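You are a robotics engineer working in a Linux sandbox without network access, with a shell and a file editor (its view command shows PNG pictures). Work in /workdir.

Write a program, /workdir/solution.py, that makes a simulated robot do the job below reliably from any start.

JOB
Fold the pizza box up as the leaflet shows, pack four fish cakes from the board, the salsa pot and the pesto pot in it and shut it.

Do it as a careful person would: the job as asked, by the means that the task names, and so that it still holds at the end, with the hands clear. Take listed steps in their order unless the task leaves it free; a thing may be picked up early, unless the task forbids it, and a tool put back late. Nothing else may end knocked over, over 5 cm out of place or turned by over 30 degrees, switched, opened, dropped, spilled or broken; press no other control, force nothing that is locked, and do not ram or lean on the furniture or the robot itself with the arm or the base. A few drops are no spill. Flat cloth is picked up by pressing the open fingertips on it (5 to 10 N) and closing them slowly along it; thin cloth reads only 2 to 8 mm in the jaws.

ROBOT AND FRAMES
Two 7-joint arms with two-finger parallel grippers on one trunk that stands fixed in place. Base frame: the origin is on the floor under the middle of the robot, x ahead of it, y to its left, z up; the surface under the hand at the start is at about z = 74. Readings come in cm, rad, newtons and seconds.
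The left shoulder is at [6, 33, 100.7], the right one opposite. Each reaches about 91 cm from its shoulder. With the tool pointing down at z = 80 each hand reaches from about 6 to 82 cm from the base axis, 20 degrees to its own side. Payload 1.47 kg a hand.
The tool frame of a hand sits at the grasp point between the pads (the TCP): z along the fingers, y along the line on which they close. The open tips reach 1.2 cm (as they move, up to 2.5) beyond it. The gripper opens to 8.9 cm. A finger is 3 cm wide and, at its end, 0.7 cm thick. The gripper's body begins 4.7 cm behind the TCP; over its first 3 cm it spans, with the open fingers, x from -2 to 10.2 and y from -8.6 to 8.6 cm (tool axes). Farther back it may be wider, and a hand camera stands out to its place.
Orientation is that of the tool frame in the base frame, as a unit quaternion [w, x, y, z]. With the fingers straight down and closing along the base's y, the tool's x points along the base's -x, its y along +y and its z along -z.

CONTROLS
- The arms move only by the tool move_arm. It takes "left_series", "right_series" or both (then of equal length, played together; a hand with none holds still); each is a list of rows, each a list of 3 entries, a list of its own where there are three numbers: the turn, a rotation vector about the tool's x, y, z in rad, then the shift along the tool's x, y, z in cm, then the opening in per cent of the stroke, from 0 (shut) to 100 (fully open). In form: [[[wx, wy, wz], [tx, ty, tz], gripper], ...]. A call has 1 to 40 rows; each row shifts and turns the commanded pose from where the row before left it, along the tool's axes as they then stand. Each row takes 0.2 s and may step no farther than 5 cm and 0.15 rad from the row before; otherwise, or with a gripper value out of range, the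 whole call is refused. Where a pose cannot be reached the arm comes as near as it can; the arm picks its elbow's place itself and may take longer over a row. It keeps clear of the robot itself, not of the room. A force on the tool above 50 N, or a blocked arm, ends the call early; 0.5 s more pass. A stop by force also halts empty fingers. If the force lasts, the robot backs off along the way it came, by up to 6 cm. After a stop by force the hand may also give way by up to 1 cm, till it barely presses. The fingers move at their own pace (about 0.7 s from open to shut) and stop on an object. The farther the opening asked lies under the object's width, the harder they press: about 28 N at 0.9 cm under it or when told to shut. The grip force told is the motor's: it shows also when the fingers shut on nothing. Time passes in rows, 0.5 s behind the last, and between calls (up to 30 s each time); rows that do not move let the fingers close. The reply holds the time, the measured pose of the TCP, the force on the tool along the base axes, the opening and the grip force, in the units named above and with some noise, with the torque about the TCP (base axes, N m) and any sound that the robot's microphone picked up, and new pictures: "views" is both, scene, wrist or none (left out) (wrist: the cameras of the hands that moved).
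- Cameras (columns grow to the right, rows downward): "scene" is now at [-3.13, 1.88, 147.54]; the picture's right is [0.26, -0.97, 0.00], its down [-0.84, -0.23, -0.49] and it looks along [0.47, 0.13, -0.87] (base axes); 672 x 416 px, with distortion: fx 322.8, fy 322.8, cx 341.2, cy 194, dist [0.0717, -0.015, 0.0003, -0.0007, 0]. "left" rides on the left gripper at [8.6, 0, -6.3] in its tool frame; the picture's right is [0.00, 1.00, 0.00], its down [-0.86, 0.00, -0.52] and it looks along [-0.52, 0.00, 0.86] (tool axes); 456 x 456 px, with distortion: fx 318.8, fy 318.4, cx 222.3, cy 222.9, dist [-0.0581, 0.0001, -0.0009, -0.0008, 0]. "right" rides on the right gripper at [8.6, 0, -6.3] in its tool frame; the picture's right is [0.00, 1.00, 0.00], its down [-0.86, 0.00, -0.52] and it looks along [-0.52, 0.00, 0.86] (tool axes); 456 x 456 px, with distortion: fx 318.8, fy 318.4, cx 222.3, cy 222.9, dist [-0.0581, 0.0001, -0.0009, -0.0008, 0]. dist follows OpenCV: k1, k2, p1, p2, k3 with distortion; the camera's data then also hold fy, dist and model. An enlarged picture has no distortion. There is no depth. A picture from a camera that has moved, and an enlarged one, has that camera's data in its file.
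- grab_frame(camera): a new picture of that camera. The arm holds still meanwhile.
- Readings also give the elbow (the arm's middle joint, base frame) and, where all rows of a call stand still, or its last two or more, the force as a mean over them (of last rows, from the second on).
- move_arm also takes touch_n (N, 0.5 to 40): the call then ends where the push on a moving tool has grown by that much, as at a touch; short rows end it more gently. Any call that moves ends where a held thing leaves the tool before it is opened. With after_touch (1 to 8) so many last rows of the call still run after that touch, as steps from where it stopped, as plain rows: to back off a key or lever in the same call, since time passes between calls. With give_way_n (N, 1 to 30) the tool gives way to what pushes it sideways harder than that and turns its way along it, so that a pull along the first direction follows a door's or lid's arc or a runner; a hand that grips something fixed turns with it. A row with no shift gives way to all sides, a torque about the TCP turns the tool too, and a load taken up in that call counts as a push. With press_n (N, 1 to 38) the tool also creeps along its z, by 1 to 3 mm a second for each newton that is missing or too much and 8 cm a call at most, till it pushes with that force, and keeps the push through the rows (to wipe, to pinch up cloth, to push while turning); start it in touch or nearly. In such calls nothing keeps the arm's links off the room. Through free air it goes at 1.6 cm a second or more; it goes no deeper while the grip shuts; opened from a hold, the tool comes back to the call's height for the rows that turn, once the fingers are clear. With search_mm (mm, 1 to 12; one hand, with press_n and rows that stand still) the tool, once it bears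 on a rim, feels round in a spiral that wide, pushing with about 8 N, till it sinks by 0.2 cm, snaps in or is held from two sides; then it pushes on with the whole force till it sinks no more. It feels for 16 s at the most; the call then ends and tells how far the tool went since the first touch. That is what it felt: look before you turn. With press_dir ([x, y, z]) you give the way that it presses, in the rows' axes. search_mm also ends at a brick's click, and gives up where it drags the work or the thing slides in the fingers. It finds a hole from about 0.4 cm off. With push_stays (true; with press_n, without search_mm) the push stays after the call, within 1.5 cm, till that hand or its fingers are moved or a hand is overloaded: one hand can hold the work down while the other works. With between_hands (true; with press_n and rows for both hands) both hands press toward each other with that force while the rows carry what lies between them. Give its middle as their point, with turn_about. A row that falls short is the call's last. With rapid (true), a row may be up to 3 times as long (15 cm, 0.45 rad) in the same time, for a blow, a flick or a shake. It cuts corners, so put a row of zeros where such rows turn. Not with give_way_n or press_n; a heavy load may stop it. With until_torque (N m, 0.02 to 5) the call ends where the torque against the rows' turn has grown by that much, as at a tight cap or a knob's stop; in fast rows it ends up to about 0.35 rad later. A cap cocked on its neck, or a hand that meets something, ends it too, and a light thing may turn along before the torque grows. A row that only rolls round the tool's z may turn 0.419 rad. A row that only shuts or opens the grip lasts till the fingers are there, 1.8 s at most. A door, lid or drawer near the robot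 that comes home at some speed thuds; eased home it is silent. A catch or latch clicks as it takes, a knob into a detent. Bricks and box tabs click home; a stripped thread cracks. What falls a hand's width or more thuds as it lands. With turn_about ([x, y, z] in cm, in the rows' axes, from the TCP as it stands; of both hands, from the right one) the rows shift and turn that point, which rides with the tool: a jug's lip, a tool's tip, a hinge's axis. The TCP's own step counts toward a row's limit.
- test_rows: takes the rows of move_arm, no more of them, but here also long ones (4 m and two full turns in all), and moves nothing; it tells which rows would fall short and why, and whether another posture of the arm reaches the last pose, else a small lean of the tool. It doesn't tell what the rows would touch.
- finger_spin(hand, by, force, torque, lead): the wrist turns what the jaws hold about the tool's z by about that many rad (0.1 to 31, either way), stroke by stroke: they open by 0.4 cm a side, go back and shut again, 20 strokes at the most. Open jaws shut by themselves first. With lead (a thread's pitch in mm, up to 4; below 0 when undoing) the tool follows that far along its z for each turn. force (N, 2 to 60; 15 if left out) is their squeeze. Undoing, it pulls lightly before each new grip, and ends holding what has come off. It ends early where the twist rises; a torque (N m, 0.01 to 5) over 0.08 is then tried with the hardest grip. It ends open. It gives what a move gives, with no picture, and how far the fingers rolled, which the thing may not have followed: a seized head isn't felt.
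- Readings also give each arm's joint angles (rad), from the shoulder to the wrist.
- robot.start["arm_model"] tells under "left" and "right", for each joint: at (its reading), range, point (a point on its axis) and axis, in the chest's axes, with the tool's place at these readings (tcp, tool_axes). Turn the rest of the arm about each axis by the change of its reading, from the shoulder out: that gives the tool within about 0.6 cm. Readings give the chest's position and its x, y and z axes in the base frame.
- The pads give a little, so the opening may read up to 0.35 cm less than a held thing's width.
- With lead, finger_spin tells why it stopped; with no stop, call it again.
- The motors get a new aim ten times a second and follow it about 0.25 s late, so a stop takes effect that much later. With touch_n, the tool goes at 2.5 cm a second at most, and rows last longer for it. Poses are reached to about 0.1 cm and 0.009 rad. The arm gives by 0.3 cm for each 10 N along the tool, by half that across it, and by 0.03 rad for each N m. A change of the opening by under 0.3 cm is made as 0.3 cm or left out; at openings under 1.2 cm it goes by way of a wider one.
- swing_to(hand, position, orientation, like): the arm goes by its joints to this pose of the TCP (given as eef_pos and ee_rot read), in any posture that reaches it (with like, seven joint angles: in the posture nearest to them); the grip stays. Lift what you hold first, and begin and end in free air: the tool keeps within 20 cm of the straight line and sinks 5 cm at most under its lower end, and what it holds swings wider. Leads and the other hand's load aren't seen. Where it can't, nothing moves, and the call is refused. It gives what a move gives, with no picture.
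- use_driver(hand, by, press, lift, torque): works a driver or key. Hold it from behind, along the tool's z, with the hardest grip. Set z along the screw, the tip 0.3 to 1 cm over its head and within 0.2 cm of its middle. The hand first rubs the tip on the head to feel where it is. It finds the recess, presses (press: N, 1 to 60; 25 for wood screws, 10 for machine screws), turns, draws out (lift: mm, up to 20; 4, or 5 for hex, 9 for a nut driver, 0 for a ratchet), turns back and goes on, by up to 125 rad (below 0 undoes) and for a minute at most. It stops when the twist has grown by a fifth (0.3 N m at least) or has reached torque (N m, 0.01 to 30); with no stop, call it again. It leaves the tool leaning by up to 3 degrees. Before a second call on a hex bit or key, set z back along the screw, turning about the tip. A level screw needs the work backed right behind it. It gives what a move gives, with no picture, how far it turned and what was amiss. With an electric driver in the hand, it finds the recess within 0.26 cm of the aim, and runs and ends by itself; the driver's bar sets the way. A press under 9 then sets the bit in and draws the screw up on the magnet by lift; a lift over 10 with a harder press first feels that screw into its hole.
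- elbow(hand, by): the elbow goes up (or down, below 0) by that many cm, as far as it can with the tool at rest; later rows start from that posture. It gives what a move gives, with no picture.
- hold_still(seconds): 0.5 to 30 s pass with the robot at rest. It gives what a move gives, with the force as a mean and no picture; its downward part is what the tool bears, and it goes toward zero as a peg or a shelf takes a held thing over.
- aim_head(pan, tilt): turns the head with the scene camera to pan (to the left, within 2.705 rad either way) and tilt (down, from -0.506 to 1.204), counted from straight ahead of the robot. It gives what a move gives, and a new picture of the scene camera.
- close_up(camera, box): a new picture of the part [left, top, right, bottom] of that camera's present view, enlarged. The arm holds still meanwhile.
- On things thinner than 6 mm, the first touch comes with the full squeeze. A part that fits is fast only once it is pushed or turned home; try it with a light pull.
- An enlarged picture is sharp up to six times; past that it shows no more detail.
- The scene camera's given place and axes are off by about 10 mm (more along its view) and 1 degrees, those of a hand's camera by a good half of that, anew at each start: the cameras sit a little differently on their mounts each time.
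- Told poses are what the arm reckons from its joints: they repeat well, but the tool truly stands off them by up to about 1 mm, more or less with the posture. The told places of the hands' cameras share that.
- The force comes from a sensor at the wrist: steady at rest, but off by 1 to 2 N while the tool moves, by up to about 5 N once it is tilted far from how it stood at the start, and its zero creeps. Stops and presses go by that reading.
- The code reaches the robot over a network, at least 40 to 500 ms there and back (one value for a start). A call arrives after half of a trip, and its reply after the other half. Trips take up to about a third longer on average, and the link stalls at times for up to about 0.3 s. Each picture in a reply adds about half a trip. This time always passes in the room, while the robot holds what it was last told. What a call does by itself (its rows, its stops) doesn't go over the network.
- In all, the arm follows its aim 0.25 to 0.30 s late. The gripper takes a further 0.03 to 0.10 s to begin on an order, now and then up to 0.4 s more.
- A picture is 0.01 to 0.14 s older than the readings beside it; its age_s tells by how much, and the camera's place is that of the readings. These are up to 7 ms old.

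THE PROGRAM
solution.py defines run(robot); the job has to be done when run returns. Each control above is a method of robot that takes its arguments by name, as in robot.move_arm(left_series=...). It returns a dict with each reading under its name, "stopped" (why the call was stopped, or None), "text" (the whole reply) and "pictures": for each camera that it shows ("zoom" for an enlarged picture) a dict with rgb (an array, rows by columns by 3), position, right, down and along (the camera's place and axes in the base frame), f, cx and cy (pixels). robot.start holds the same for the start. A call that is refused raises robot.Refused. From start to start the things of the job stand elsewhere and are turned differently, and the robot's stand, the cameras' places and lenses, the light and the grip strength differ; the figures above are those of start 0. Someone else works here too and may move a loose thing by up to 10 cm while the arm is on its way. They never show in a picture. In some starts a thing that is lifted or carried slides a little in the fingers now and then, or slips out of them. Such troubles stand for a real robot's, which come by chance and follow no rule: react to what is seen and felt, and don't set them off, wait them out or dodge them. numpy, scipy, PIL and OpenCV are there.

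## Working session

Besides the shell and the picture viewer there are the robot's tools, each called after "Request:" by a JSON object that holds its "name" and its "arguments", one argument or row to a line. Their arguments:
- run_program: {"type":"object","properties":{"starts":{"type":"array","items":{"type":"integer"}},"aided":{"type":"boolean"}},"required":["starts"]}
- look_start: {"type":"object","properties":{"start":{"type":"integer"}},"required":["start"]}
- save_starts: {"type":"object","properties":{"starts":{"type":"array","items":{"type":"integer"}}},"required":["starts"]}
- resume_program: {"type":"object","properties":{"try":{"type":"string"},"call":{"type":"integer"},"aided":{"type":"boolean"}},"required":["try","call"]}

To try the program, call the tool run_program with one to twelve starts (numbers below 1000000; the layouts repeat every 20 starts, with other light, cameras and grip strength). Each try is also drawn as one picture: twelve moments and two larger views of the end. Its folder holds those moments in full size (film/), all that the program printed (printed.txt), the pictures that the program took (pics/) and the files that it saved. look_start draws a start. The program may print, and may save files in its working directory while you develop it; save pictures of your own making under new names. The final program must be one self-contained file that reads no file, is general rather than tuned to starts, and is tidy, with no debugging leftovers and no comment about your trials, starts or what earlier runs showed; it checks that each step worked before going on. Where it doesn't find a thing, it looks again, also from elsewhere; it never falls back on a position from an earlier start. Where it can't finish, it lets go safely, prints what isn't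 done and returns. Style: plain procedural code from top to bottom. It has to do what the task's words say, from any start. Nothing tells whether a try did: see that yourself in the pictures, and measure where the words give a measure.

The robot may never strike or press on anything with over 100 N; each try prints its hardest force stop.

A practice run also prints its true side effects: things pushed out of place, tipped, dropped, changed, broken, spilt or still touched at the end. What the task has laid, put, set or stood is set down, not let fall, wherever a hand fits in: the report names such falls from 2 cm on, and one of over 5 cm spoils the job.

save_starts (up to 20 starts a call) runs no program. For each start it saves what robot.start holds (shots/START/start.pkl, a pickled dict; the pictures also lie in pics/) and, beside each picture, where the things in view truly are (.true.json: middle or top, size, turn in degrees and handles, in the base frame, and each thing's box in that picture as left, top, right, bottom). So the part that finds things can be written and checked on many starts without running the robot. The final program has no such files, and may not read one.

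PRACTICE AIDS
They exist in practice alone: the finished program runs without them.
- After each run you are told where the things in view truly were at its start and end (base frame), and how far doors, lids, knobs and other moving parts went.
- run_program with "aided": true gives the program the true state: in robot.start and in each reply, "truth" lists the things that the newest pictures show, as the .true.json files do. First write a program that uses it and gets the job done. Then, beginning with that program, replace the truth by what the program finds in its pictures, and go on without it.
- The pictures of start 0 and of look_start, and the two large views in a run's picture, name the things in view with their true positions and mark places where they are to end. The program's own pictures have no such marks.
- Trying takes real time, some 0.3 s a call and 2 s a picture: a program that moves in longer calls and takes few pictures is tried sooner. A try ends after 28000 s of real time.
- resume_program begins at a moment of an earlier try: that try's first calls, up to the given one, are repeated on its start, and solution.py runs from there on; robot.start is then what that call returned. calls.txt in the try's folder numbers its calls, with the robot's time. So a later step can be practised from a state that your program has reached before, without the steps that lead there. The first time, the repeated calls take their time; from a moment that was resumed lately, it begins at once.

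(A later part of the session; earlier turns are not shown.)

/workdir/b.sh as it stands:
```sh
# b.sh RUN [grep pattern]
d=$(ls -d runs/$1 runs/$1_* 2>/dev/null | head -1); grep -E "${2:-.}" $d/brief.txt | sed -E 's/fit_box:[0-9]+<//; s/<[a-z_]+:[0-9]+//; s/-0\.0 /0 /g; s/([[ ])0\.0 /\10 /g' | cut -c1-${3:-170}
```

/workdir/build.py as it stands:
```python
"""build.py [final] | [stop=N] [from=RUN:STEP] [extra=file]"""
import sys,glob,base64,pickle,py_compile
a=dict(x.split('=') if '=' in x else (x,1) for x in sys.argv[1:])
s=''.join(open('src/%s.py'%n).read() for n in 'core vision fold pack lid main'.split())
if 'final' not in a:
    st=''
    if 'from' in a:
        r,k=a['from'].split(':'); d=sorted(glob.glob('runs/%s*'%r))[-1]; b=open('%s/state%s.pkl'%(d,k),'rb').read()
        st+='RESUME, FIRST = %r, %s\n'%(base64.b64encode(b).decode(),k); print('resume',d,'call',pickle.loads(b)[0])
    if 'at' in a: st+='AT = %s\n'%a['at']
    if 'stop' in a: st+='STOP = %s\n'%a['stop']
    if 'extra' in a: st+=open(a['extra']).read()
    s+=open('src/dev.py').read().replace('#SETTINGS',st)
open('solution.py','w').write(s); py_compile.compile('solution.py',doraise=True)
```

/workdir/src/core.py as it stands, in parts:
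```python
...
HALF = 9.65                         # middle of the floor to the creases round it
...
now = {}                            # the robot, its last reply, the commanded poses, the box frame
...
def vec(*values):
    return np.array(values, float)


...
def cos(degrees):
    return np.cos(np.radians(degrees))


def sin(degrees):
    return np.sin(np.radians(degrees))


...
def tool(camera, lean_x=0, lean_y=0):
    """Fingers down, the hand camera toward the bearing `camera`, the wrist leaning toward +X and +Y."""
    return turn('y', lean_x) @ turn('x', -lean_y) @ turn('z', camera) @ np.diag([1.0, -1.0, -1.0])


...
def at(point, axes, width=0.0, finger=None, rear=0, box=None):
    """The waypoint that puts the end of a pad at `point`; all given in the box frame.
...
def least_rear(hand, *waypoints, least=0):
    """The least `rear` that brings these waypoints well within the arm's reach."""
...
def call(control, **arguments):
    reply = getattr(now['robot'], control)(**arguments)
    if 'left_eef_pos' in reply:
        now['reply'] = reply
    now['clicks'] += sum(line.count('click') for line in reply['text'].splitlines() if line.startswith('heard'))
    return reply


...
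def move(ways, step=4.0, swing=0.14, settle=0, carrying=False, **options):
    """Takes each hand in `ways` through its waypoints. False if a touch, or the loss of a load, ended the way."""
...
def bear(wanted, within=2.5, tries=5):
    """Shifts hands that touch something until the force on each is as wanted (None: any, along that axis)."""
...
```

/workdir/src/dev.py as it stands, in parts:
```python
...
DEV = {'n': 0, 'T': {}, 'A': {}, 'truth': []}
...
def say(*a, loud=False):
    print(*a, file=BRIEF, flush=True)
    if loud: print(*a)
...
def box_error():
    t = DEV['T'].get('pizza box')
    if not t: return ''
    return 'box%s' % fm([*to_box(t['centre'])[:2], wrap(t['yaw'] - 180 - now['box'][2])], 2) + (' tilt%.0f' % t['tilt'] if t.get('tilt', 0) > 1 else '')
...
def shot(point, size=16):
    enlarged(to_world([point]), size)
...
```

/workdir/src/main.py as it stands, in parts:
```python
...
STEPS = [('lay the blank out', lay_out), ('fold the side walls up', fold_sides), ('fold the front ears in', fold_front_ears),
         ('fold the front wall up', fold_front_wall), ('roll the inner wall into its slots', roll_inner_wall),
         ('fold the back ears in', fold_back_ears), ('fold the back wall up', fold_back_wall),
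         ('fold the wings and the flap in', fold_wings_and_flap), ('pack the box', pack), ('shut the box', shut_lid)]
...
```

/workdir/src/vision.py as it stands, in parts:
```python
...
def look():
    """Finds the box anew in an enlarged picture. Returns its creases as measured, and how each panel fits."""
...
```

Request:
{"name": "resume_program", "arguments": {
  "try": "067_start1",
  "call": 134,
  "aided": true
}}

```text
start 1: the program ran to its end; ended at 262 s after 15 calls; force stops 0; side effects: cake box is still touched; picture: runs/068_start1/film.png
truly, at the start (base frame, cm): pizza box middle [47.9, -19.7, 74.1], turned -159.0 degrees; fish cake middle [48.1, 16.7, 76.2], turned -106.0 degrees; pizza box inside top [47.9, -19.9, 74.3], turned -159.0 degrees; fish cake middle [36.8, 12.7, 76.2], turned -156.0 degrees; fish cake middle [40.6, 20.4, 76.2], turned -56.0 degrees; fish cake middle [44.3, 9.0, 76.2], turned 154.0 degrees; salsa pot middle [52.1, 24.8, 76.5], turned -26.0 degrees; pesto pot middle [44.5, 28.5, 76.5], turned -6.0 degrees; pizza box front wall middle [43.6, -8.4, 74.1], turned to -0.0 degrees (shut 90.0, open 0.0); pizza box wall top middle [42.7, -5.9, 74.1], turned to -0.0 degrees (shut 90.0, open 0.0); pizza box inner wall middle [41.7, -3.4, 74.1], turned to 0.0 degrees (shut 90.0, open 0.0); pizza box right front ear middle [32.3, -12.5, 74.1], turned to -0.0 degrees (shut 90.0, open 0.0); pizza box left front ear middle [54.8, -4.0, 74.1], turned to -0.0 degrees (shut 90.0, open 0.0); pizza box right side middle [36.6, -24.0, 74.1], turned to 0.0 degrees (shut 90.0, open 0.0); pizza box left side middle [59.2, -15.5, 74.1], turned to 0.0 degrees (shut 90.0, open 0.0); board middle [44.4, 18.7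, 74.6], turned -26.0 degrees
truly, at the end (base frame, cm): pizza box middle [38.4, -20.6, 74.1], turned -179.0 degrees; fish cake middle [48.1, 16.7, 76.2], turned -106.0 degrees; pizza box inside top [38.4, -20.8, 74.3], turned -179.0 degrees; fish cake middle [40.6, 20.4, 76.2], turned -56.0 degrees; salsa pot middle [52.1, 24.8, 76.5], turned -26.0 degrees; pesto pot middle [44.5, 28.5, 76.5], turned -6.0 degrees; pizza box wall top middle [38.2, -11.3, 79.0], turned to 79.8 degrees (shut 90.0, open 0.0); pizza box inner wall middle [38.3, -11.7, 76.7], turned to 99.2 degrees (shut 90.0, open 0.0); pizza box front wall middle [38.2, -10.9, 76.6], turned to 89.5 degrees (shut 90.0, open 0.0); pizza box back wall middle [38.6, -32.7, 74.1], turned to 0.0 degrees (shut 90.0, open 0.0); pizza box right side middle [28.7, -20.8, 76.6], turned to 88.8 degrees (shut 90.0, open 0.0); pizza box left side middle [48.1, -20.4, 76.6], turned to 88.8 degrees (shut 90.0, open 0.0); pizza box left front ear middle [45.0, -11.2, 76.6], turned to 89.6 degrees (shut 90.0, open 0.0); pizza box right front ear middle [31.5, -11.4, 76.6], turned to 89.6 degrees (shut 90.0, open 0.0); pizza box right back ear middle [28.7, -32.8, 76.5], turned to -6.2 degrees (shut 90.0, open 0.0); pizza box lid middle [38.9, -44.2, 74.1], turned to -0.0 degrees (shut 90.0, open 0.0)
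truly, parts that move: pizza box front wall turns from 90 (shut) to 0 (open) degrees: -0 at the start, -0 to 91.7 on the way, 89.5 at the end; pizza box wall top turns from 90 (shut) to 0 (open) degrees: -0 at the start, -0 to 92.6 on the way, 79.8 at the end; pizza box inner wall turns from 90 (shut) to 0 (open) degrees: 0 at the start, -1.6 to 110 on the way, 99.2 at the end; pizza box right front ear turns from 90 (shut) to 0 (open) degrees: -0 at the start, -19.7 to 151.2 on the way, 89.6 at the end; pizza box left front ear turns from 90 (shut) to 0 (open) degrees: -0 at the start, -30.5 to 150.5 on the way, 89.6 at the end; pizza box right side turns from 90 (shut) to 0 (open) degrees: 0 at the start, 0 to 143.2 on the way, 88.8 at the end; pizza box left side turns from 90 (shut) to 0 (open) degrees: 0 at the start, 0 to 147.4 on the way, 88.8 at the end; pizza box right lid wing turns from 90 (shut) to 0 (open) degrees: 0 at the start, 0 to 0.1 on the way, 0.1 at the end
    start {'fw': 90.0, 'wt': 70.1, 'iw': 110.0, 'lfe': 89.6, 'rfe': 89.6, 'ls': 89.2, 'rs': 89.1} sum 270.1
{'name': 'pizza box inner wall', 'centre': [38.2, -11.6, 76.8], 'handles': [[38.2, -11.6, 75.3]], 'moves': 'turns', 'axis': [1.0, 0.02, 0.0], 'pivot': [38.2, -11.6, 79.2], 'now': 110.0, 'shut_open': [90.0, 0.0]} dict_keys(['pizza box', 'fish cake', 'inside', 'salsa pot', 'pesto pot', 'inner wall', 'front wall', 'wall top', 'right front ear', 'left front ear', 'back wall', 'right side', 'left side'])
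    same {'fw': 90.0, 'wt': 70.1, 'iw': 110.0, 'lfe': 89.6, 'rfe': 89.6, 'ls': 89.2, 'rs': 89.1} sum 270.1
    lower {'fw': 90.0, 'wt': 70.3, 'iw': 109.9, 'lfe': 89.6, 'rfe': 89.6, 'ls': 89.2, 'rs': 89.1} sum 270.20000000000005
    open {'fw': 89.8, 'wt': 70.6, 'iw': 108.1, 'lfe': 89.6, 'rfe': 89.6, 'ls': 89.2, 'rs': 89.1} sum 268.5
    press {'fw': 89.8, 'wt': 71.7, 'iw': 107.0, 'lfe': 89.6, 'rfe': 89.6, 'ls': 89.2, 'rs': 88.9} sum 268.5
    press {'fw': 89.7, 'wt': 76.4, 'iw': 102.5, 'lfe': 89.6, 'rfe': 89.6, 'ls': 88.6, 'rs': 88.6} sum 268.6
    press {'fw': 90.3, 'wt': 79.7, 'iw': 99.4, 'lfe': 90.3, 'rfe': 90.3, 'ls': 88.8, 'rs': 88.8} sum 269.4
    press {'fw': 90.5, 'wt': 79.7, 'iw': 99.4, 'lfe': 90.6, 'rfe': 90.6, 'ls': 88.8, 'rs': 88.8} sum 269.6
    wiggle {'fw': 89.5, 'wt': 79.7, 'iw': 99.3, 'lfe': 89.6, 'rfe': 89.6, 'ls': 88.8, 'rs': 88.8} sum 268.5
    wiggle {'fw': 89.5, 'wt': 79.7, 'iw': 99.3, 'lfe': 89.6, 'rfe': 89.6, 'ls': 88.8, 'rs': 88.8} sum 268.5
    wiggle {'fw': 90.6, 'wt': 79.7, 'iw': 99.3, 'lfe': 90.5, 'rfe': 90.5, 'ls': 88.8, 'rs': 88.8} sum 269.6
    wiggle {'fw': 90.6, 'wt': 79.7, 'iw': 99.3, 'lfe': 90.6, 'rfe': 90.6, 'ls': 88.8, 'rs': 88.8} sum 269.6
    wiggle {'fw': 89.6, 'wt': 79.8, 'iw': 99.2, 'lfe': 89.6, 'rfe': 89.6, 'ls': 88.8, 'rs': 88.8} sum 268.59999999999997
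    end {'fw': 89.5, 'wt': 79.8, 'iw': 99.2, 'lfe': 89.6, 'rfe': 89.6, 'ls': 88.8, 'rs': 88.8} sum 268.5
t262 149 fw=90 iw=99 lbe=-13 lfe=90 ls=89 rbe=-6 rfe=90 rs=89 wt=80
```

```bash
cd /workdir && sh b.sh 068 | grep -v "^    \|^{"; grep -i "heard" runs/068_start1/log.txt
```

```text
== step 4 exp call 134
135 t244 exp:1220 L[0 9.2 0.9] F[0.9 -5.4 -6.1] w0.9 g27.4 R[0 -1.9 0.8] F[-1.1 -0.1 34.6] w0.0 g21.4 fw=90 iw=110 lbe=-13 lfe=90 ls=89 rbe=-6 rfe=90 rs=89 wt=70
136 t245 exp:1223 L[-0.1 9.2 0.9] F[1.4 -8.0 -6.1] w0.9 g27.3 
137 t246 exp:1224 L[-0.1 9.2 0.9] F[-1.7 -3.9 -0.0] w0.9 g26.9 
138 t248 exp:1225 L[0.1 9.5 1.5] F[-0.1 -0.2 0.0] w3.0 g0.1 iw=108
139 t249 exp:1226 L[0.2 9.4 6.4] F[-0.1 -0.2 -0.1] w0.0 g21.2 
140 t251 exp:1228 L[0.1 9.4 5.3] F[-0.3 -0.1 0.5] w0.0 g21.2 wt=72
141 t252 exp:1228 L[0.2 9.4 5.2] F[-1.0 1.1 4.1] w0.0 g21.6 iw=102 wt=76
142 t253 exp:1228 L[0.2 9.3 5.1] F[-2.1 2.0 7.8] w0.0 g21.4 iw=99 wt=80
  ! 142 exp:1228 heard: click, click
143 t254 exp:1228 L[0.2 9.3 5.1] F[-3.6 3.3 12.4] w0.0 g21.4 
144 t256 exp:1230 L[0.2 9.4 5.1] F[-1.0 -1.0 6.0] w0.0 g21.0 
145 t257 exp:1230 L[0.2 9.7 5.1] F[-0.4 -2.0 4.7] w0.0 g20.9 
146 t259 exp:1230 L[0.2 9.6 5.0] F[-3.0 6.2 8.6] w0.0 g21.5 
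147 t260 exp:1230 L[0.3 9.2 5.1] F[-1.7 6.2 8.6] w0.0 g21.2 
148 t261 exp:1230 L[0.3 9.2 5.1] F[0 0.7 6.4] w0.0 g21.4 
149 t262 exp:1231 L[0.1 9.3 8.4] F[-0.4 -0.2 0.1] w0.0 g20.9 
heard: click, click
```

```bash
cd /workdir && cat > x.py <<'EOF'
def raw(tag):
    say('      ', tag, *['%s=%.0f' % (k, DEV['A'][k]) for k in ('fw','wt','iw','lfe','rfe')], box_error())
def exp():
    rear = 0
    def pinch(wall, lean, width=0.0):
        crease = vec(0, HALF + 5.45 * cos(wall), 0.15 + 5.45 * sin(wall))
        return at(crease + 0.45 * vec(0, sin(lean), cos(lean)), tool(0, 0, lean), width, rear=rear)
    def outer(y, z, lean, width):
        return at((0, HALF + y, z), tool(0, 0, lean), width, (0, 1, 0), rear)
    def pose(y, z, lean=0, width=0):
        return at((0, HALF + y, z), tool(0, 0, lean), width, (0, -1, 0), rear)
    def follow(points, **options):
        move({'left': [pose(*point) for point in points]}, **options)
    look()
    rear = least_rear('left', pinch(0, -15), pose(-2.4, 1, 0, 2.6), pose(-1.8, 7, 0, 3)); say('rear', rear)
    move({'left': [outer(11, 8, 10, 6), outer(10.6, 3.5, 10, 6)]})
    move({'left': [outer(*p) for p in ((8, 4, 15, 5), (5, 5.6, 20, 4), (2.5, 6.6, 12, 3))] + [pinch(88, 2, 2)]}, step=1.5, settle=1); raw('up')
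    move({'left': [pinch(88, 2, 0.9), pinch(88, 2)]}, settle=3); raw('pinch')
    move({'left': [pinch(a, 90 - a) for a in (80, 70, 60)]}, step=1, settle=1); raw('60')
    move({'left': [pinch(a, 30) for a in (50, 40, 30)]}, step=0.6, settle=1); raw('30')
    move({'left': [pinch(a, 30) for a in (20, 10, 0)]}, step=0.6, settle=2); raw('0')
    bear({'left': (None, -8, 15)}); raw('15 N')
    bear({'left': (None, -8, 25)}); raw('25 N')
    by = now['left'][0] - pinch(0, 30)[0]; say('by', by)
    for leans in ((25, 20, 15), (10, 5, 0), (-5, -10, -15)):
        move({'left': [(pinch(0, l)[0] + by, *pinch(0, l)[1:]) for l in leans]}, step=0.6, settle=2); raw(leans[-1])
    call('hold_still', seconds=4); raw('held')
    move({'left': [pinch(0, -12), pinch(12, -10), pinch(25, -10)]}, step=0.8, settle=2); raw('back')
    move({'left': [pinch(28, -5, 3), pinch(30, 5, 6)]}, settle=3); raw('open')
    shot((0, 12, 3), 12)
    raise SystemExit
STEPS[4] = ('x', exp)
EOF
python3 build.py from=067_start4:4 extra=x.py
```

```text
resume runs/067_start4 call 121
```

Request:
{"name": "resume_program", "arguments": {
  "try": "067_start4",
  "call": 121,
  "aided": true
}}

```text
start 4: the program ran to its end; ended at 283 s after 20 calls; force stops 0; side effects: cake box is still touched; picture: runs/069_start4/film.png
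truly, at the start (base frame, cm): pizza box middle [50.4, -31.0, 74.1], turned -177.0 degrees; fish cake middle [55.0, 1.9, 76.2], turned -167.0 degrees; pizza box inside top [50.4, -31.2, 74.3], turned -177.0 degrees; fish cake middle [61.7, -3.2, 76.2], turned 143.0 degrees; fish cake middle [60.2, 8.7, 76.2], turned -67.0 degrees; fish cake middle [66.9, 3.6, 76.2], turned -117.0 degrees; salsa pot middle [72.4, 10.8, 76.5], turned -37.0 degrees; pesto pot middle [65.7, 15.8, 76.5], turned -17.0 degrees; pizza box back wall middle [51.0, -43.1, 74.1], turned to -0.0 degrees (shut 90.0, open 0.0); pizza box right side middle [38.3, -31.7, 74.1], turned to 0.0 degrees (shut 90.0, open 0.0); pizza box left side middle [62.4, -30.3, 74.1], turned to 0.0 degrees (shut 90.0, open 0.0); pizza box front wall middle [49.7, -18.9, 74.1], turned to -0.0 degrees (shut 90.0, open 0.0); pizza box right back ear middle [39.0, -43.7, 74.1], turned to 0.0 degrees (shut 90.0, open 0.0); pizza box wall top middle [49.6, -16.2, 74.1], turned to -0.0 degrees (shut 90.0, open 0.0); pizza box left back ear middle [63.1, -42.4, 74.1], turned to 0.0 degrees (shut 90.0, open 0.0); pizza box right front ear middle [37.7, -19.4, 74.1], turned to -0.0 degrees (shut 90.0, open 0.0)
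truly, at the end (base frame, cm): pizza box middle [52.1, -31.5, 74.1], turned -179.0 degrees; fish cake middle [55.0, 1.9, 76.2], turned -167.0 degrees; pizza box inside top [52.1, -31.6, 74.3], turned -179.0 degrees; fish cake middle [61.7, -3.2, 76.2], turned 143.0 degrees; fish cake middle [60.2, 8.7, 76.2], turned -67.0 degrees; fish cake middle [66.9, 3.6, 76.2], turned -117.0 degrees; salsa pot middle [72.4, 10.8, 76.5], turned -37.0 degrees; pesto pot middle [65.7, 15.8, 76.5], turned -17.0 degrees; pizza box inner wall middle [51.9, -16.8, 78.6], turned to 56.4 degrees (shut 90.0, open 0.0); pizza box wall top middle [51.9, -17.0, 76.0], turned to 15.3 degrees (shut 90.0, open 0.0); pizza box front wall middle [52.0, -19.5, 75.0], turned to 20.3 degrees (shut 90.0, open 0.0); pizza box right front ear middle [44.9, -21.9, 76.9], turned to 83.8 degrees (shut 90.0, open 0.0); pizza box left front ear middle [59.1, -21.5, 76.9], turned to 79.5 degrees (shut 90.0, open 0.0); pizza box back wall middle [52.2, -43.5, 74.1], turned to 0.0 degrees (shut 90.0, open 0.0); pizza box right side middle [42.1, -31.6, 76.5], turned to 82.9 degrees (shut 90.0, open 0.0); pizza box left side middle [62.1, -31.4, 76.5], turned to 81.9 degrees (shut 90.0, open 0.0)
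truly, parts that move: pizza box back wall turns from 90 (shut) to 0 (open) degrees: -0 at the start, -0 to 0.1 on the way, 0 at the end; pizza box right side turns from 90 (shut) to 0 (open) degrees: 0 at the start, 0 to 142.3 on the way, 82.9 at the end; pizza box left side turns from 90 (shut) to 0 (open) degrees: 0 at the start, 0 to 148.3 on the way, 81.9 at the end; pizza box front wall turns from 90 (shut) to 0 (open) degrees: -0 at the start, -0.1 to 83.2 on the way, 20.3 at the end; pizza box right back ear turns from 90 (shut) to 0 (open) degrees: 0 at the start, -17.1 to 0 on the way, -4.2 at the end; pizza box wall top turns from 90 (shut) to 0 (open) degrees: -0 at the start, -0 to 33.8 on the way, 15.3 at the end; pizza box left back ear turns from 90 (shut) to 0 (open) degrees: 0 at the start, -34.3 to 0 on the way, -14.4 at the end; pizza box right front ear turns from 90 (shut) to 0 (open) degrees: -0 at the start, -17.1 to 152.3 on the way, 83.8 at the end
t283 141 fw=20 iw=56 lbe=-14 lfe=80 ls=82 rbe=-4 rfe=84 rs=83 wt=15
```

```bash
cd /workdir && sh b.sh 069 . 150
```

```text
== step 4 exp call 121
   fit 122 look:526 [52.0 -31.3 0.8] share 0.91/130 box[0.07 -0.19 0.16] fs=84(13/13) ffe=83(0/0) fbe=-14(0/0) ns=119(26/26) nfe=83(0/0) nbe=-11(5/5) 
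rear 12
123 t245 exp:1227 L[-0.1 17.4 4.0] F[-0.2 0.4 0.2] w6.0 g0.0 fw=22 lbe=-14 lfe=80 ls=85 rbe=-4 rfe=84 rs=84 wt=14
124 t248 exp:1228 L[0 10.0 6.2] F[-0.1 3.3 2.2] w2.0 g1.2 fw=72 iw=3 lfe=86 ls=82 rfe=86 wt=20
       up fw=72 wt=20 iw=3 lfe=86 rfe=86 box[0.07 -0.19 0.16]
125 t250 exp:1229 L[-0.1 10.0 6.3] F[-1.1 4.2 4.1] w0.3 g24.6 fw=83 iw=-4 lfe=88 rfe=88 wt=10
       pinch fw=83 wt=10 iw=-4 lfe=88 rfe=88 box[0.07 -0.19 0.16]
126 t253 exp:1230 L[0 12.8 5.4] F[1.4 2.3 1.4] w0.3 g25.6 fw=56 lfe=82 rfe=84
       60 fw=56 wt=8 iw=-3 lfe=82 rfe=84 box[0.07 -0.19 0.16]
127 t255 exp:1231 L[0 14.5 3.5] F[3.7 -2.6 2.0] w0.3 g24.6 fw=27 iw=9 lfe=80 wt=24
       30 fw=27 wt=24 iw=9 lfe=80 rfe=84 box[0.07 -0.19 0.16]
128 t257 exp:1232 L[0 15.2 1.2] F[1.1 -0.1 7.1] w0.3 g25.2 fw=-0 iw=25 wt=34
       0 fw=-0 wt=34 iw=25 lfe=80 rfe=84 box[0.07 -0.19 0.16]
129 t259 bear:218 L[0 15.3 1.2] F[2.0 -4.5 8.0] w0.3 g24.5 
130 t260 bear:218 L[0 15.3 1.1] F[1.8 -6.6 12.0] w0.3 g25.0 iw=30 wt=28
131 t262 bear:218 L[0 15.3 1.1] F[1.2 -7.2 14.2] w0.3 g24.8 iw=33 wt=25
       15 N fw=-0 wt=25 iw=33 lfe=80 rfe=84 box[0.07 -0.19 0.16]
132 t263 bear:218 L[0 15.3 1.0] F[-0.8 -4.9 18.7] w0.3 g25.1 iw=36 wt=21
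133 t265 bear:218 L[0 15.3 0.9] F[-0.6 -7.8 21.1] w0.3 g25.0 iw=40 wt=17
134 t266 bear:218 L[0 15.4 0.9] F[-1.8 -6.4 24.1] w0.3 g25.1 iw=43 wt=14
       25 N fw=-0 wt=14 iw=43 lfe=80 rfe=84 box[0.07 -0.19 0.16]
by [-0.01725068  1.17024018 -1.9292    ]
135 t268 exp:1237 L[0 15.2 1.0] F[-4.3 -3.3 26.0] w0.3 g25.0 iw=63 wt=9
       15 fw=-0 wt=9 iw=63 lfe=80 rfe=84 box[0.07 -0.19 0.16]
136 t270 exp:1237 L[0 15.0 1.0] F[-3.4 -4.0 26.0] w0.3 g24.7 iw=80
       0 fw=-0 wt=8 iw=80 lfe=80 rfe=84 box[0.07 -0.19 0.16]
137 t272 exp:1237 L[0 14.8 0.9] F[-1.5 -5.2 26.3] w0.3 g25.0 iw=97 wt=6
       -15 fw=-0 wt=6 iw=97 lfe=80 rfe=84 box[0.07 -0.19 0.16]
138 t276 exp:1238 L[0 14.8 0.9] F[-1.8 -5.1 25.9] w0.3 g25.1 R[0 -2.0 0.8] F[0.3 -0.5 31.8] w0.0 g21.3 iw=99 wt=5
       held fw=-0 wt=5 iw=99 lfe=80 rfe=84 box[0.07 -0.19 0.16]
139 t280 exp:1239 L[0 14.4 2.9] F[1.1 -0.8 -0.0] w0.3 g24.6 fw=20 iw=63 wt=17
       back fw=20 wt=17 iw=63 lfe=80 rfe=84 box[0.07 -0.19 0.16]
140 t283 exp:1240 L[0 14.4 3.4] F[-0.1 0.2 0.1] w6.0 g0.0 iw=56 wt=15
       open fw=20 wt=15 iw=56 lfe=80 rfe=84 box[0.07 -0.19 0.16]
```

```bash
cd /workdir && cat > x.py <<'EOF'
def raw(tag):
    say('      ', tag, *['%s=%.1f' % (k, DEV['A'][k]) for k in ('fw','wt','iw','lfe','rfe')], 'sum %.1f' % sum(DEV['A'][k] for k in ('fw','wt','iw')))
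def exp():
    rear = 0
    def pinch(wall, lean, width=0.0):
        crease = vec(0, HALF + 5.45 * cos(wall), 0.15 + 5.45 * sin(wall))
        return at(crease + 0.45 * vec(0, sin(lean), cos(lean)), tool(0, 0, lean), width, rear=rear)
    def outer(y, z, lean, width):
        return at((0, HALF + y, z), tool(0, 0, lean), width, (0, 1, 0), rear)
    def pose(y, z, lean=0, width=0):
        return at((0, HALF + y, z), tool(0, 0, lean), width, (0, -1, 0), rear)
    def follow(points, **options):
        move({'left': [pose(*point) for point in points]}, **options)
    look()
    rear = least_rear('left', pose(-2.4, 1, 0, 2.6), pose(-1.8, 7, 0, 3)); say('rear', rear)
    move({'left': [outer(11, 8, 10, 6), outer(10.6, 3.5, 10, 6)]})
    move({'left': [outer(*p) for p in ((8, 4, 15, 5), (5, 5.6, 20, 4), (2.5, 6.6, 12, 3))] + [pinch(88, 2, 2), pinch(88, 2, 0.9), pinch(88, 2)]}, step=1.5, settle=3); raw('pinch')
    move({'left': [pinch(a, min(90 - a, 30)) for a in range(80, -1, -10)]}, step=1, settle=2); raw('0')
    bear({'left': (None, -5, 20)}, within=4); raw('20 N')
    by = now['left'][0] - pinch(0, 30)[0]; say('by', by)
    move({'left': [(pinch(0, l)[0] + by, *pinch(0, l)[1:]) for l in (25, 20, 15)]}, step=0.6, settle=2); raw('15')
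    move({'left': [pinch(0, 18), pinch(20, 25), pinch(20, 25, 3), pinch(20, 25, 3)]}, step=0.8); raw('back')
    follow([(8, 9, 20, 3), (11, 9, 10), (11, 4, 10)]); raw('out')
    follow([(9.5, 3.8, 10), (7.5, 5.1, 15), (5, 6.6, 25, 1), (2.8, 7.4, 35, 3), (0.8, 7.7, 42, 4.5), (-0.6, 7.6, 48, 5)], step=1.5, settle=2); raw('a')
    follow([(-1.7, 7.2, 50, 5), (-2.75, 6.4, 48, 4.4)], step=0.5, settle=2); raw('b')
    follow([(-3.2, 5.7, 46, 4.9), (-3.55, 5, 42, 5.05)], step=0.5, settle=2); raw('c')
    follow([(-3.7, 3.8, 28, 4.4)], step=0.5, settle=2); raw('d')
    follow([(-3.5, 2.6, 14, 3.8), (-3, 1.7, 3, 3.2), (-2.7, 0.9, 0, 2.9)], step=0.5, settle=2); raw('e')
    follow([(-2.1, 1.1, 0, 2.3), (-1.7, 1.3, 0, 1.9), (-1.3, 1.6, 0, 1.5)], step=0.25, settle=3); raw('f')
    follow([(-1.3, 1.0, 0, 1.5)], step=0.25, settle=2); raw('sunk')
    follow([(-0.35, 0.6)], step=0.25, settle=4); raw('shut')
    follow([(-1.8, 1.2, 0, 3)] * 3); raw('open')
    follow([(-1.8, 7, 0, 3), (-0.4, 7), (-0.4, 6)])
    follow([(-0.4, 4.5)], step=0.4, settle=3); raw('press')
    follow([(-0.4, 8)]); raw('end')
    raise SystemExit
STEPS[4] = ('x', exp)
EOF
python3 build.py from=067_start4:4 extra=x.py
```

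```text
resume runs/067_start4 call 121
```

Request:
{"name": "resume_program", "arguments": {
  "try": "067_start4",
  "call": 121,
  "aided": true
}}

```text
start 4: the program ran to its end; ended at 292 s after 23 calls; force stops 0; side effects: cake box is still touched; picture: runs/070_start4/film.png
truly, at the start (base frame, cm): pizza box middle [50.4, -31.0, 74.1], turned -177.0 degrees; fish cake middle [55.0, 1.9, 76.2], turned -167.0 degrees; pizza box inside top [50.4, -31.2, 74.3], turned -177.0 degrees; fish cake middle [61.7, -3.2, 76.2], turned 143.0 degrees; fish cake middle [60.2, 8.7, 76.2], turned -67.0 degrees; fish cake middle [66.9, 3.6, 76.2], turned -117.0 degrees; salsa pot middle [72.4, 10.8, 76.5], turned -37.0 degrees; pesto pot middle [65.7, 15.8, 76.5], turned -17.0 degrees; pizza box back wall middle [51.0, -43.1, 74.1], turned to -0.0 degrees (shut 90.0, open 0.0); pizza box right side middle [38.3, -31.7, 74.1], turned to 0.0 degrees (shut 90.0, open 0.0); pizza box left side middle [62.4, -30.3, 74.1], turned to 0.0 degrees (shut 90.0, open 0.0); pizza box front wall middle [49.7, -18.9, 74.1], turned to -0.0 degrees (shut 90.0, open 0.0); pizza box right back ear middle [39.0, -43.7, 74.1], turned to 0.0 degrees (shut 90.0, open 0.0); pizza box wall top middle [49.6, -16.2, 74.1], turned to -0.0 degrees (shut 90.0, open 0.0); pizza box left back ear middle [63.1, -42.4, 74.1], turned to 0.0 degrees (shut 90.0, open 0.0); pizza box right front ear middle [37.7, -19.4, 74.1], turned to -0.0 degrees (shut 90.0, open 0.0)
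truly, at the end (base frame, cm): pizza box middle [52.1, -31.4, 74.1], turned -179.0 degrees; pizza box inside top [52.1, -31.6, 74.3], turned -179.0 degrees; salsa pot middle [72.4, 10.8, 76.5], turned -37.0 degrees; pesto pot middle [65.7, 15.8, 76.5], turned -17.0 degrees; pizza box inner wall middle [51.9, -20.7, 79.7], turned to 71.5 degrees (shut 90.0, open 0.0); pizza box wall top middle [51.9, -18.6, 78.2], turned to 29.6 degrees (shut 90.0, open 0.0); pizza box front wall middle [51.9, -20.2, 76.0], turned to 51.0 degrees (shut 90.0, open 0.0); pizza box back wall middle [52.2, -43.5, 74.2], turned to 0.0 degrees (shut 90.0, open 0.0); pizza box right front ear middle [45.0, -21.8, 76.8], turned to 83.8 degrees (shut 90.0, open 0.0); pizza box left side middle [61.8, -31.3, 76.6], turned to 87.5 degrees (shut 90.0, open 0.0); pizza box right side middle [42.2, -31.5, 76.6], turned to 84.3 degrees (shut 90.0, open 0.0); pizza box left front ear middle [58.8, -21.7, 76.7], turned to 85.3 degrees (shut 90.0, open 0.0); pizza box right back ear middle [42.2, -43.5, 76.5], turned to -4.2 degrees (shut 90.0, open 0.0); pizza box lid middle [52.4, -55.0, 74.2], turned to -0.0 degrees (shut 90.0, open 0.0); pizza box right lid wing middle [41.3, -55.5, 74.2], turned to 0.0 degrees (shut 90.0, open 0.0); pizza box left lid wing middle [63.5, -55.2, 74.2], turned to 0.0 degrees (shut 90.0, open 0.0)
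truly, parts that move: pizza box back wall turns from 90 (shut) to 0 (open) degrees: -0 at the start, -0 to -0 on the way, 0 at the end; pizza box right side turns from 90 (shut) to 0 (open) degrees: 0 at the start, 0 to 89 on the way, 84.3 at the end; pizza box left side turns from 90 (shut) to 0 (open) degrees: 0 at the start, 0 to 89 on the way, 87.5 at the end; pizza box front wall turns from 90 (shut) to 0 (open) degrees: -0 at the start, -0.1 to 91.6 on the way, 51 at the end; pizza box right back ear turns from 90 (shut) to 0 (open) degrees: 0 at the start, -4.2 to 0 on the way, -4.2 at the end; pizza box wall top turns from 90 (shut) to 0 (open) degrees: -0 at the start, -0 to 58.3 on the way, 29.6 at the end; pizza box left back ear turns from 90 (shut) to 0 (open) degrees: 0 at the start, 0 to 0 on the way, 0 at the end; pizza box right front ear turns from 90 (shut) to 0 (open) degrees: -0 at the start, -0 to 100 on the way, 83.8 at the end
  ! 137 exp:1241 stopped in row 1 (left hand): the held thing left the tool; the commanded pose is now the measured one
t292 144 fw=51 iw=72 lbe=-14 lfe=85 ls=88 rbe=-4 rfe=84 rs=84 wt=30
```

```bash
cd /workdir && sh b.sh 070 . 80 | sed -E 's/ (fw|iw|wt|l.e|r.e|ls|rs)=[-0-9]+( |$).*//'; python3 build.py from=067_start1:4 extra=x.py
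```

```text
== step 4 exp call 121
   fit 122 look:526 [52.0 -31.3 0.8] share 0.91/130 box[0.07 -0.19 0.15] fs=84(1
rear 9
123 t245 exp:1227 L[0 17.3 4.0] F[0.1 0.1 0.3] w6.0 g0.0
124 t250 exp:1228 L[0 10.0 6.3] F[0.3 3.7 3.7] w0.3 g25.0
       pinch fw=83.4 wt=9.7 iw=-4.5 lfe=88.3 rfe=88.4 sum 88.6
125 t253 exp:1229 L[0.1 15.2 1.1] F[-0.5 -0.9 7.5] w0.3 g25.3
       0
126 t255 bear:218 L[0.1 15.2 1.1] F[-1.0 -1.4 11.7] w0.3 g25.3
127 t256 bear:218 L[0.1 15.3 1.0] F[-2.7 -1.9 17.9] w0.3 g25.4
       20 N fw=-0.1 wt=24.0 iw=34.2 lfe=79.5 rfe=83.8 sum 58.1
by [-0.0077836   0.52512164 -0.9618    ]
128 t258 exp:1232 L[0.1 15.1 1.1] F[-2.0 -1.5 17.1] w0.3 g25.3
       15 fw=-0.1 wt=21.0 iw=52.2 lfe=79.5 rfe=83.8 sum 73.1
129 t260 exp:1233 L[-0.1 15.1 2.4] F[-0.8 0 0.0] w3.0 g0.1
       back fw=14.6 wt=14.7 iw=24.7 lfe=79.5 rfe=83.8 sum 54.0
130 t263 exp:1234 L[-0.1 20.8 4.0] F[0.1 0 0.4] w0.0 g22.4 
       out fw=14.6 wt=14.7 iw=24.7 lfe=79.5 rfe=83.8 sum 54.0
131 t266 exp:1235 L[-0.1 11.0 5.7] F[-1.2 1.8 1.6] w5.0 g0.3
       a fw=73.7 wt=24.2 iw=35.6 lfe=86.2 rfe=86.4 sum 133.5
132 t269 exp:1236 L[-0.1 8.5 4.9] F[-0.5 0.5 3.9] w4.4 g1.7
       b fw=88.9 wt=30.1 iw=44.3 lfe=91.2 rfe=90.8 sum 163.3
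133 t271 exp:1237 L[-0.1 8.2 3.8] F[-2.5 4.4 8.5] w5.2 g2.9
       c fw=91.6 wt=39.0 iw=54.4 lfe=98.6 rfe=100.0 sum 185.0
134 t273 exp:1238 L[0 7.8 3.5] F[-1.6 1.3 10.9] w4.5 g2.7
       d fw=90.8 wt=33.5 iw=84.1 lfe=93.2 rfe=93.3 sum 208.4
135 t276 exp:1239 L[0.1 8.1 2.3] F[-3.1 4.6 21.3] w3.1 g5.3
       e fw=90.6 wt=38.0 iw=106.4 lfe=91.6 rfe=91.6 sum 235.0
136 t278 exp:1240 L[0 8.9 1.6] F[4.3 -6.6 -1.0] w1.5 g3.2
       f fw=90.1 wt=50.2 iw=119.8 lfe=89.7 rfe=89.7 sum 260.1
137 t280 exp:1241 L[-0.1 8.9 1.7] F[-0.4 0.1 0.8] w1.5 g3.1 
  ! 137 exp:1241 stopped in row 1 (left hand): the held thing left the tool; the
138 t282 exp:1241 R[0 -2.0 0.8] F[-2.7 -1.4 34.3] w0.0 g22.1 
139 t283 exp:1241 L[-0.1 8.9 1.6] F[-1.4 0.4 4.8] w1.5 g2.6 
       sunk fw=90.3 wt=49.2 iw=120.7 lfe=89.8 rfe=89.8 sum 260.2
140 t286 exp:1242 L[-0.1 9.2 1.4] F[-3.1 2.5 9.0] w0.9 g25.0
       shut fw=90.6 wt=58.3 iw=121.0 lfe=90.0 rfe=90.0 sum 269.9
141 t287 exp:1243 L[-0.1 9.2 1.5] F[-0.9 -2.1 -0.3] w3.0 g1.0
       open fw=89.5 wt=47.3 iw=116.2 lfe=89.6 rfe=89.5 sum 253.0
142 t289 exp:1244 L[0 9.2 6.3] F[0.1 0.2 1.0] w0.0 g23.3
143 t291 exp:1245 L[0 9.0 5.5] F[-0.5 -0.3 8.6] w0.0 g22.0
       press fw=51.4 wt=33.0 iw=88.4 lfe=86.5 rfe=86.7 sum 172.8
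144 t292 exp:1246 L[0 9.3 8.2] F[-0.2 0.1 0.3] w0.0 g23.1
       end fw=51.0 wt=29.6 iw=71.5 lfe=85.3 rfe=83.8 sum 152.1
resume runs/067_start1 call 128
```

Request:
{"name": "resume_program", "arguments": {
  "try": "067_start1",
  "call": 128,
  "aided": true
}}

```text
start 1: the program ran to its end; ended at 277 s after 25 calls; force stops 0; side effects: cake box is still touched; picture: runs/071_start1/film.png
truly, at the start (base frame, cm): pizza box middle [47.9, -19.7, 74.1], turned -159.0 degrees; fish cake middle [48.1, 16.7, 76.2], turned -106.0 degrees; pizza box inside top [47.9, -19.9, 74.3], turned -159.0 degrees; fish cake middle [36.8, 12.7, 76.2], turned -156.0 degrees; fish cake middle [40.6, 20.4, 76.2], turned -56.0 degrees; fish cake middle [44.3, 9.0, 76.2], turned 154.0 degrees; salsa pot middle [52.1, 24.8, 76.5], turned -26.0 degrees; pesto pot middle [44.5, 28.5, 76.5], turned -6.0 degrees; pizza box front wall middle [43.6, -8.4, 74.1], turned to -0.0 degrees (shut 90.0, open 0.0); pizza box wall top middle [42.7, -5.9, 74.1], turned to -0.0 degrees (shut 90.0, open 0.0); pizza box inner wall middle [41.7, -3.4, 74.1], turned to 0.0 degrees (shut 90.0, open 0.0); pizza box right front ear middle [32.3, -12.5, 74.1], turned to -0.0 degrees (shut 90.0, open 0.0); pizza box left front ear middle [54.8, -4.0, 74.1], turned to -0.0 degrees (shut 90.0, open 0.0); pizza box right side middle [36.6, -24.0, 74.1], turned to 0.0 degrees (shut 90.0, open 0.0); pizza box left side middle [59.2, -15.5, 74.1], turned to 0.0 degrees (shut 90.0, open 0.0); board middle [44.4, 18.7, 74.6], turned -26.0 degrees
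truly, at the end (base frame, cm): pizza box middle [38.4, -20.6, 74.1], turned -179.0 degrees; fish cake middle [48.1, 16.7, 76.2], turned -106.0 degrees; pizza box inside top [38.4, -20.8, 74.3], turned -179.0 degrees; fish cake middle [36.8, 12.7, 76.2], turned -156.0 degrees; fish cake middle [40.6, 20.4, 76.2], turned -56.0 degrees; salsa pot middle [52.1, 24.8, 76.5], turned -26.0 degrees; pesto pot middle [44.5, 28.5, 76.5], turned -6.0 degrees; pizza box inner wall middle [38.2, -9.9, 79.7], turned to 71.7 degrees (shut 90.0, open 0.0); pizza box wall top middle [38.2, -7.8, 78.2], turned to 28.5 degrees (shut 90.0, open 0.0); pizza box front wall middle [38.2, -9.4, 76.0], turned to 50.6 degrees (shut 90.0, open 0.0); pizza box back wall middle [38.6, -32.7, 74.1], turned to 0.0 degrees (shut 90.0, open 0.0); pizza box right side middle [28.5, -20.8, 76.6], turned to 84.7 degrees (shut 90.0, open 0.0); pizza box right front ear middle [31.2, -11.1, 76.8], turned to 83.0 degrees (shut 90.0, open 0.0); pizza box left front ear middle [45.1, -10.9, 76.7], turned to 84.8 degrees (shut 90.0, open 0.0); pizza box left side middle [48.2, -20.4, 76.6], turned to 87.0 degrees (shut 90.0, open 0.0); pizza box right back ear middle [28.5, -32.8, 76.5], turned to -6.2 degrees (shut 90.0, open 0.0)
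truly, parts that move: pizza box front wall turns from 90 (shut) to 0 (open) degrees: -0 at the start, -0.1 to 91.3 on the way, 50.6 at the end; pizza box wall top turns from 90 (shut) to 0 (open) degrees: -0 at the start, -0 to 58.7 on the way, 28.5 at the end; pizza box inner wall turns from 90 (shut) to 0 (open) degrees: 0 at the start, -4.8 to 121.9 on the way, 71.7 at the end; pizza box right front ear turns from 90 (shut) to 0 (open) degrees: -0 at the start, -19.7 to 151.2 on the way, 83 at the end; pizza box left front ear turns from 90 (shut) to 0 (open) degrees: -0 at the start, -30.5 to 150.5 on the way, 84.8 at the end; pizza box right side turns from 90 (shut) to 0 (open) degrees: 0 at the start, 0 to 143.2 on the way, 84.7 at the end; pizza box left side turns from 90 (shut) to 0 (open) degrees: 0 at the start, 0 to 147.4 on the way, 87 at the end; pizza box right lid wing turns from 90 (shut) to 0 (open) degrees: 0 at the start, 0 to 0.1 on the way, 0.1 at the end
  ! 143 exp:1240 stopped in row 9 (left hand): the held thing left the tool; the commanded pose is now the measured one
  ! 146 exp:1241 stopped in row 5 (left hand): the held thing left the tool; the commanded pose is now the measured one
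t277 153 fw=51 iw=72 lbe=-13 lfe=85 ls=87 rbe=-6 rfe=83 rs=85 wt=28
```

```bash
cd /workdir && sh b.sh 071 . 80 | sed -E 's/ (fw|iw|wt|l.e|r.e|ls|rs)=[-0-9]+( |$).*//'
```

```text
== step 4 exp call 128
   fit 129 look:526 [38.3 -20.5 1.0] share 0.97/147 box[0.06 -0.20 0.02] fs=86(1
rear 0
130 t230 exp:1227 L[0.1 17.3 3.8] F[-0.1 -0.2 0.2] w6.0 g0.0
131 t234 exp:1228 L[0.1 9.8 6.1] F[-1.2 3.8 5.2] w0.3 g18.9
       pinch fw=84.5 wt=8.7 iw=-4.8 lfe=88.7 rfe=88.6 sum 88.4
132 t238 exp:1229 L[0.2 15.0 0.9] F[-2.3 -0.9 9.7] w0.3 g19.2
       0
133 t239 bear:218 L[0.2 15.1 0.9] F[-3.9 -0.5 15.3] w0.3 g18.8
134 t240 bear:218 L[0.2 15.1 0.8] F[-1.9 -5.9 16.2] w0.3 g19.3
       20 N fw=-0.1 wt=24.2 iw=33.2 lfe=82.7 rfe=82.4 sum 57.3
by [-0.01047301  0.60964794 -0.65765   ]
135 t242 exp:1232 L[0.2 15.0 0.8] F[-2.1 -4.9 17.0] w0.3 g19.0
       15 fw=-0.1 wt=21.3 iw=51.4 lfe=82.7 rfe=82.4 sum 72.6
136 t244 exp:1233 L[0.1 15.0 2.2] F[-0.2 0.2 -0.2] w3.0 g0.0
       back fw=16.2 wt=14.9 iw=23.6 lfe=82.7 rfe=82.4 sum 54.7
137 t246 exp:1234 L[0.1 20.6 3.8] F[-0.1 -0.1 -0.1] w0.0 g23.3 
       out fw=16.2 wt=14.9 iw=23.6 lfe=82.7 rfe=82.4 sum 54.7
138 t249 exp:1235 L[0.1 10.7 5.6] F[-0.4 1.7 1.2] w5.0 g0.6
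       a fw=74.5 wt=23.6 iw=33.3 lfe=86.8 rfe=86.4 sum 131.4
139 t252 exp:1236 L[0.1 8.3 4.8] F[0.6 1.1 3.6] w4.4 g1.3
       b fw=88.6 wt=30.0 iw=41.6 lfe=90.0 rfe=90.7 sum 160.2
140 t253 exp:1237 L[0.1 7.9 3.5] F[-0.8 3.6 7.2] w5.0 g1.8
       c fw=91.3 wt=41.6 iw=52.5 lfe=98.3 rfe=96.1 sum 185.4
141 t255 exp:1238 L[0.2 7.7 3.0] F[0.6 1.4 7.6] w4.5 g1.9
       d fw=90.9 wt=33.9 iw=78.7 lfe=95.1 rfe=93.7 sum 203.5
142 t258 exp:1239 L[0.4 8.0 1.8] F[-4.1 6.1 27.3] w3.1 g8.6
       e fw=90.6 wt=38.8 iw=106.8 lfe=91.6 rfe=91.6 sum 236.2
143 t262 exp:1240 L[0 8.8 1.5] F[2.7 -3.8 -0.4] w1.6 g2.6
  ! 143 exp:1240 stopped in row 9 (left hand): the held thing left the tool; the
144 t263 exp:1240 R[0 -1.9 0.8] F[-0.8 -0.8 34.8] w0.0 g21.9
145 t264 exp:1240 L[0 8.9 1.6] F[2.4 -3.6 -1.6] w1.5 g2.4 
       f fw=90.4 wt=46.8 iw=121.9 lfe=89.8 rfe=89.8 sum 259.1
146 t266 exp:1241 L[0 8.9 1.2] F[0.3 -1.6 4.7] w1.5 g3.2 
  ! 146 exp:1241 stopped in row 5 (left hand): the held thing left the tool; the
147 t268 exp:1241 R[-0.1 -1.9 0.8] F[-2.6 -0.9 36.2] w0.0 g22.0 
148 t269 exp:1241 L[0 8.9 1.2] F[0.1 -3.0 1.4] w1.5 g2.7 
       sunk fw=90.4 wt=48.3 iw=121.6 lfe=89.9 rfe=89.9 sum 260.3
149 t271 exp:1242 L[0 9.2 1.1] F[-3.0 1.5 10.0] w0.9 g19.2
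       shut fw=90.6 wt=58.7 iw=120.6 lfe=90.0 rfe=90.0 sum 269.9
150 t272 exp:1243 L[0 9.3 1.2] F[-0.4 -2.4 -0.6] w3.1 g0.7
       open fw=89.7 wt=47.1 iw=117.7 lfe=89.6 rfe=89.6 sum 254.5
151 t274 exp:1244 L[0 9.3 6.0] F[-0.5 -0.1 0.9] w0.0 g22.2
152 t276 exp:1245 L[0.1 8.9 5.1] F[-2.4 -1.6 10.8] w0.0 g22.6
       press fw=53.2 wt=31.8 iw=89.1 lfe=86.6 rfe=86.6 sum 174.1
153 t277 exp:1246 L[0 9.4 7.9] F[0.1 0.2 -0.2] w0.0 g22.0
       end fw=50.6 wt=28.5 iw=71.8 lfe=84.8 rfe=83.0 sum 150.9
```

```bash
cd /workdir && cat > x.py <<'EOF'
def raw(tag):
    say('      ', tag, *['%s:%.1f' % (k, DEV['A'][k]) for k in ('fw','wt','iw','lfe','rfe','ls','rs')], 'sum %.1f' % sum(DEV['A'][k] for k in ('fw','wt','iw')))
def exp():
    rear = 0
    def pinch(wall, lean, width=0.0):
        crease = vec(0, HALF + 4.65 * cos(wall), 0.15 + 4.85 * sin(wall))
        return at(crease + 1.05 * vec(0, sin(lean), cos(lean)), tool(0, 0, lean), width, rear=rear)
    def outer(y, z, lean, width):
        return at((0, HALF + y, z), tool(0, 0, lean), width, (0, 1, 0), rear)
    def pose(y, z, lean=0, width=0):
        return at((0, HALF + y, z), tool(0, 0, lean), width, (0, -1, 0), rear)
    def follow(points, **options):
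        move({'left': [pose(*point) for point in points]}, **options)
    look()
    rear = least_rear('left', pinch(0, -15), pose(-2.4, 1, 0, 2.6), pose(-1.8, 7, 0, 3)); say('rear', rear)
    move({'left': [outer(11, 8, 10, 6), outer(10.6, 3.5, 10, 6)]})
    move({'left': [outer(*p) for p in ((8, 4, 15, 5), (5, 5.6, 20, 4), (2.5, 6.6, 12, 3))] + [pinch(88, 2, 2), pinch(88, 2, 0.9), pinch(88, 2)]}, step=1.5, settle=3); raw('pinch')
    move({'left': [pinch(a, 0) for a in range(80, -1, -10)] + [pinch(0, l) for l in (-5, -10, -15)]}, step=1, settle=2); raw('0')
    bear({'left': (None, 6, 6)}, within=3); raw('in')
    call('hold_still', seconds=3); raw('held')
    bear({'left': (None, -15, 10)}, within=3); raw('out')
    move({'left': [pinch(0, -12), pinch(15, -5), pinch(15, 0, 3), pinch(15, 0, 3)]}, step=0.8); raw('back')
    follow([(4, 9, 10, 3), (11, 9, 10), (11, 4, 10)]); raw('out')
    follow([(9.5, 3.8, 10), (7.5, 5.1, 15), (5, 6.6, 25, 1), (2.8, 7.4, 35, 3), (0.8, 7.7, 42, 4.5), (-0.6, 7.6, 48, 5)], step=1.5, settle=2); raw('a')
    follow([(-1.7, 7.2, 50, 5), (-2.75, 6.4, 48, 4.4)], step=0.5, settle=2); raw('b')
    follow([(-3.2, 5.7, 46, 4.9), (-3.55, 5, 42, 5.05)], step=0.5, settle=2); raw('c')
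    follow([(-3.7, 3.8, 28, 4.4)], step=0.5, settle=2); raw('d')
    follow([(-3.5, 2.6, 14, 3.8), (-3, 1.7, 3, 3.2), (-2.7, 0.9, 0, 2.9)], step=0.5, settle=2); raw('e')
    follow([(-2.1, 1.1, 0, 2.3), (-1.7, 1.3, 0, 1.9), (-1.3, 1.6, 0, 1.5)], step=0.25, settle=3); raw('f')
    follow([(-1.3, 1.0, 0, 1.5)], step=0.25, settle=2); raw('sunk')
    follow([(-0.35, 0.6)], step=0.25, settle=4); raw('shut')
    follow([(-1.8, 1.2, 0, 3)] * 3); raw('open')
    follow([(-1.8, 7, 0, 3), (-0.4, 7), (-0.4, 6)])
    follow([(-0.4, 4.5)], step=0.4, settle=3); raw('press')
    follow([(-0.4, 8)]); raw('end')
    raise SystemExit
STEPS[4] = ('x', exp)
EOF
cat > c.sh <<'EOF'
sh b.sh $1 "${2:-.}" ${3:-110} | sed -E 's/ [a-z]+=[-0-9]+//g' | grep -v "bear:"
EOF
python3 build.py from=067_start4:4 extra=x.py
```

```text
resume runs/067_start4 call 121
```

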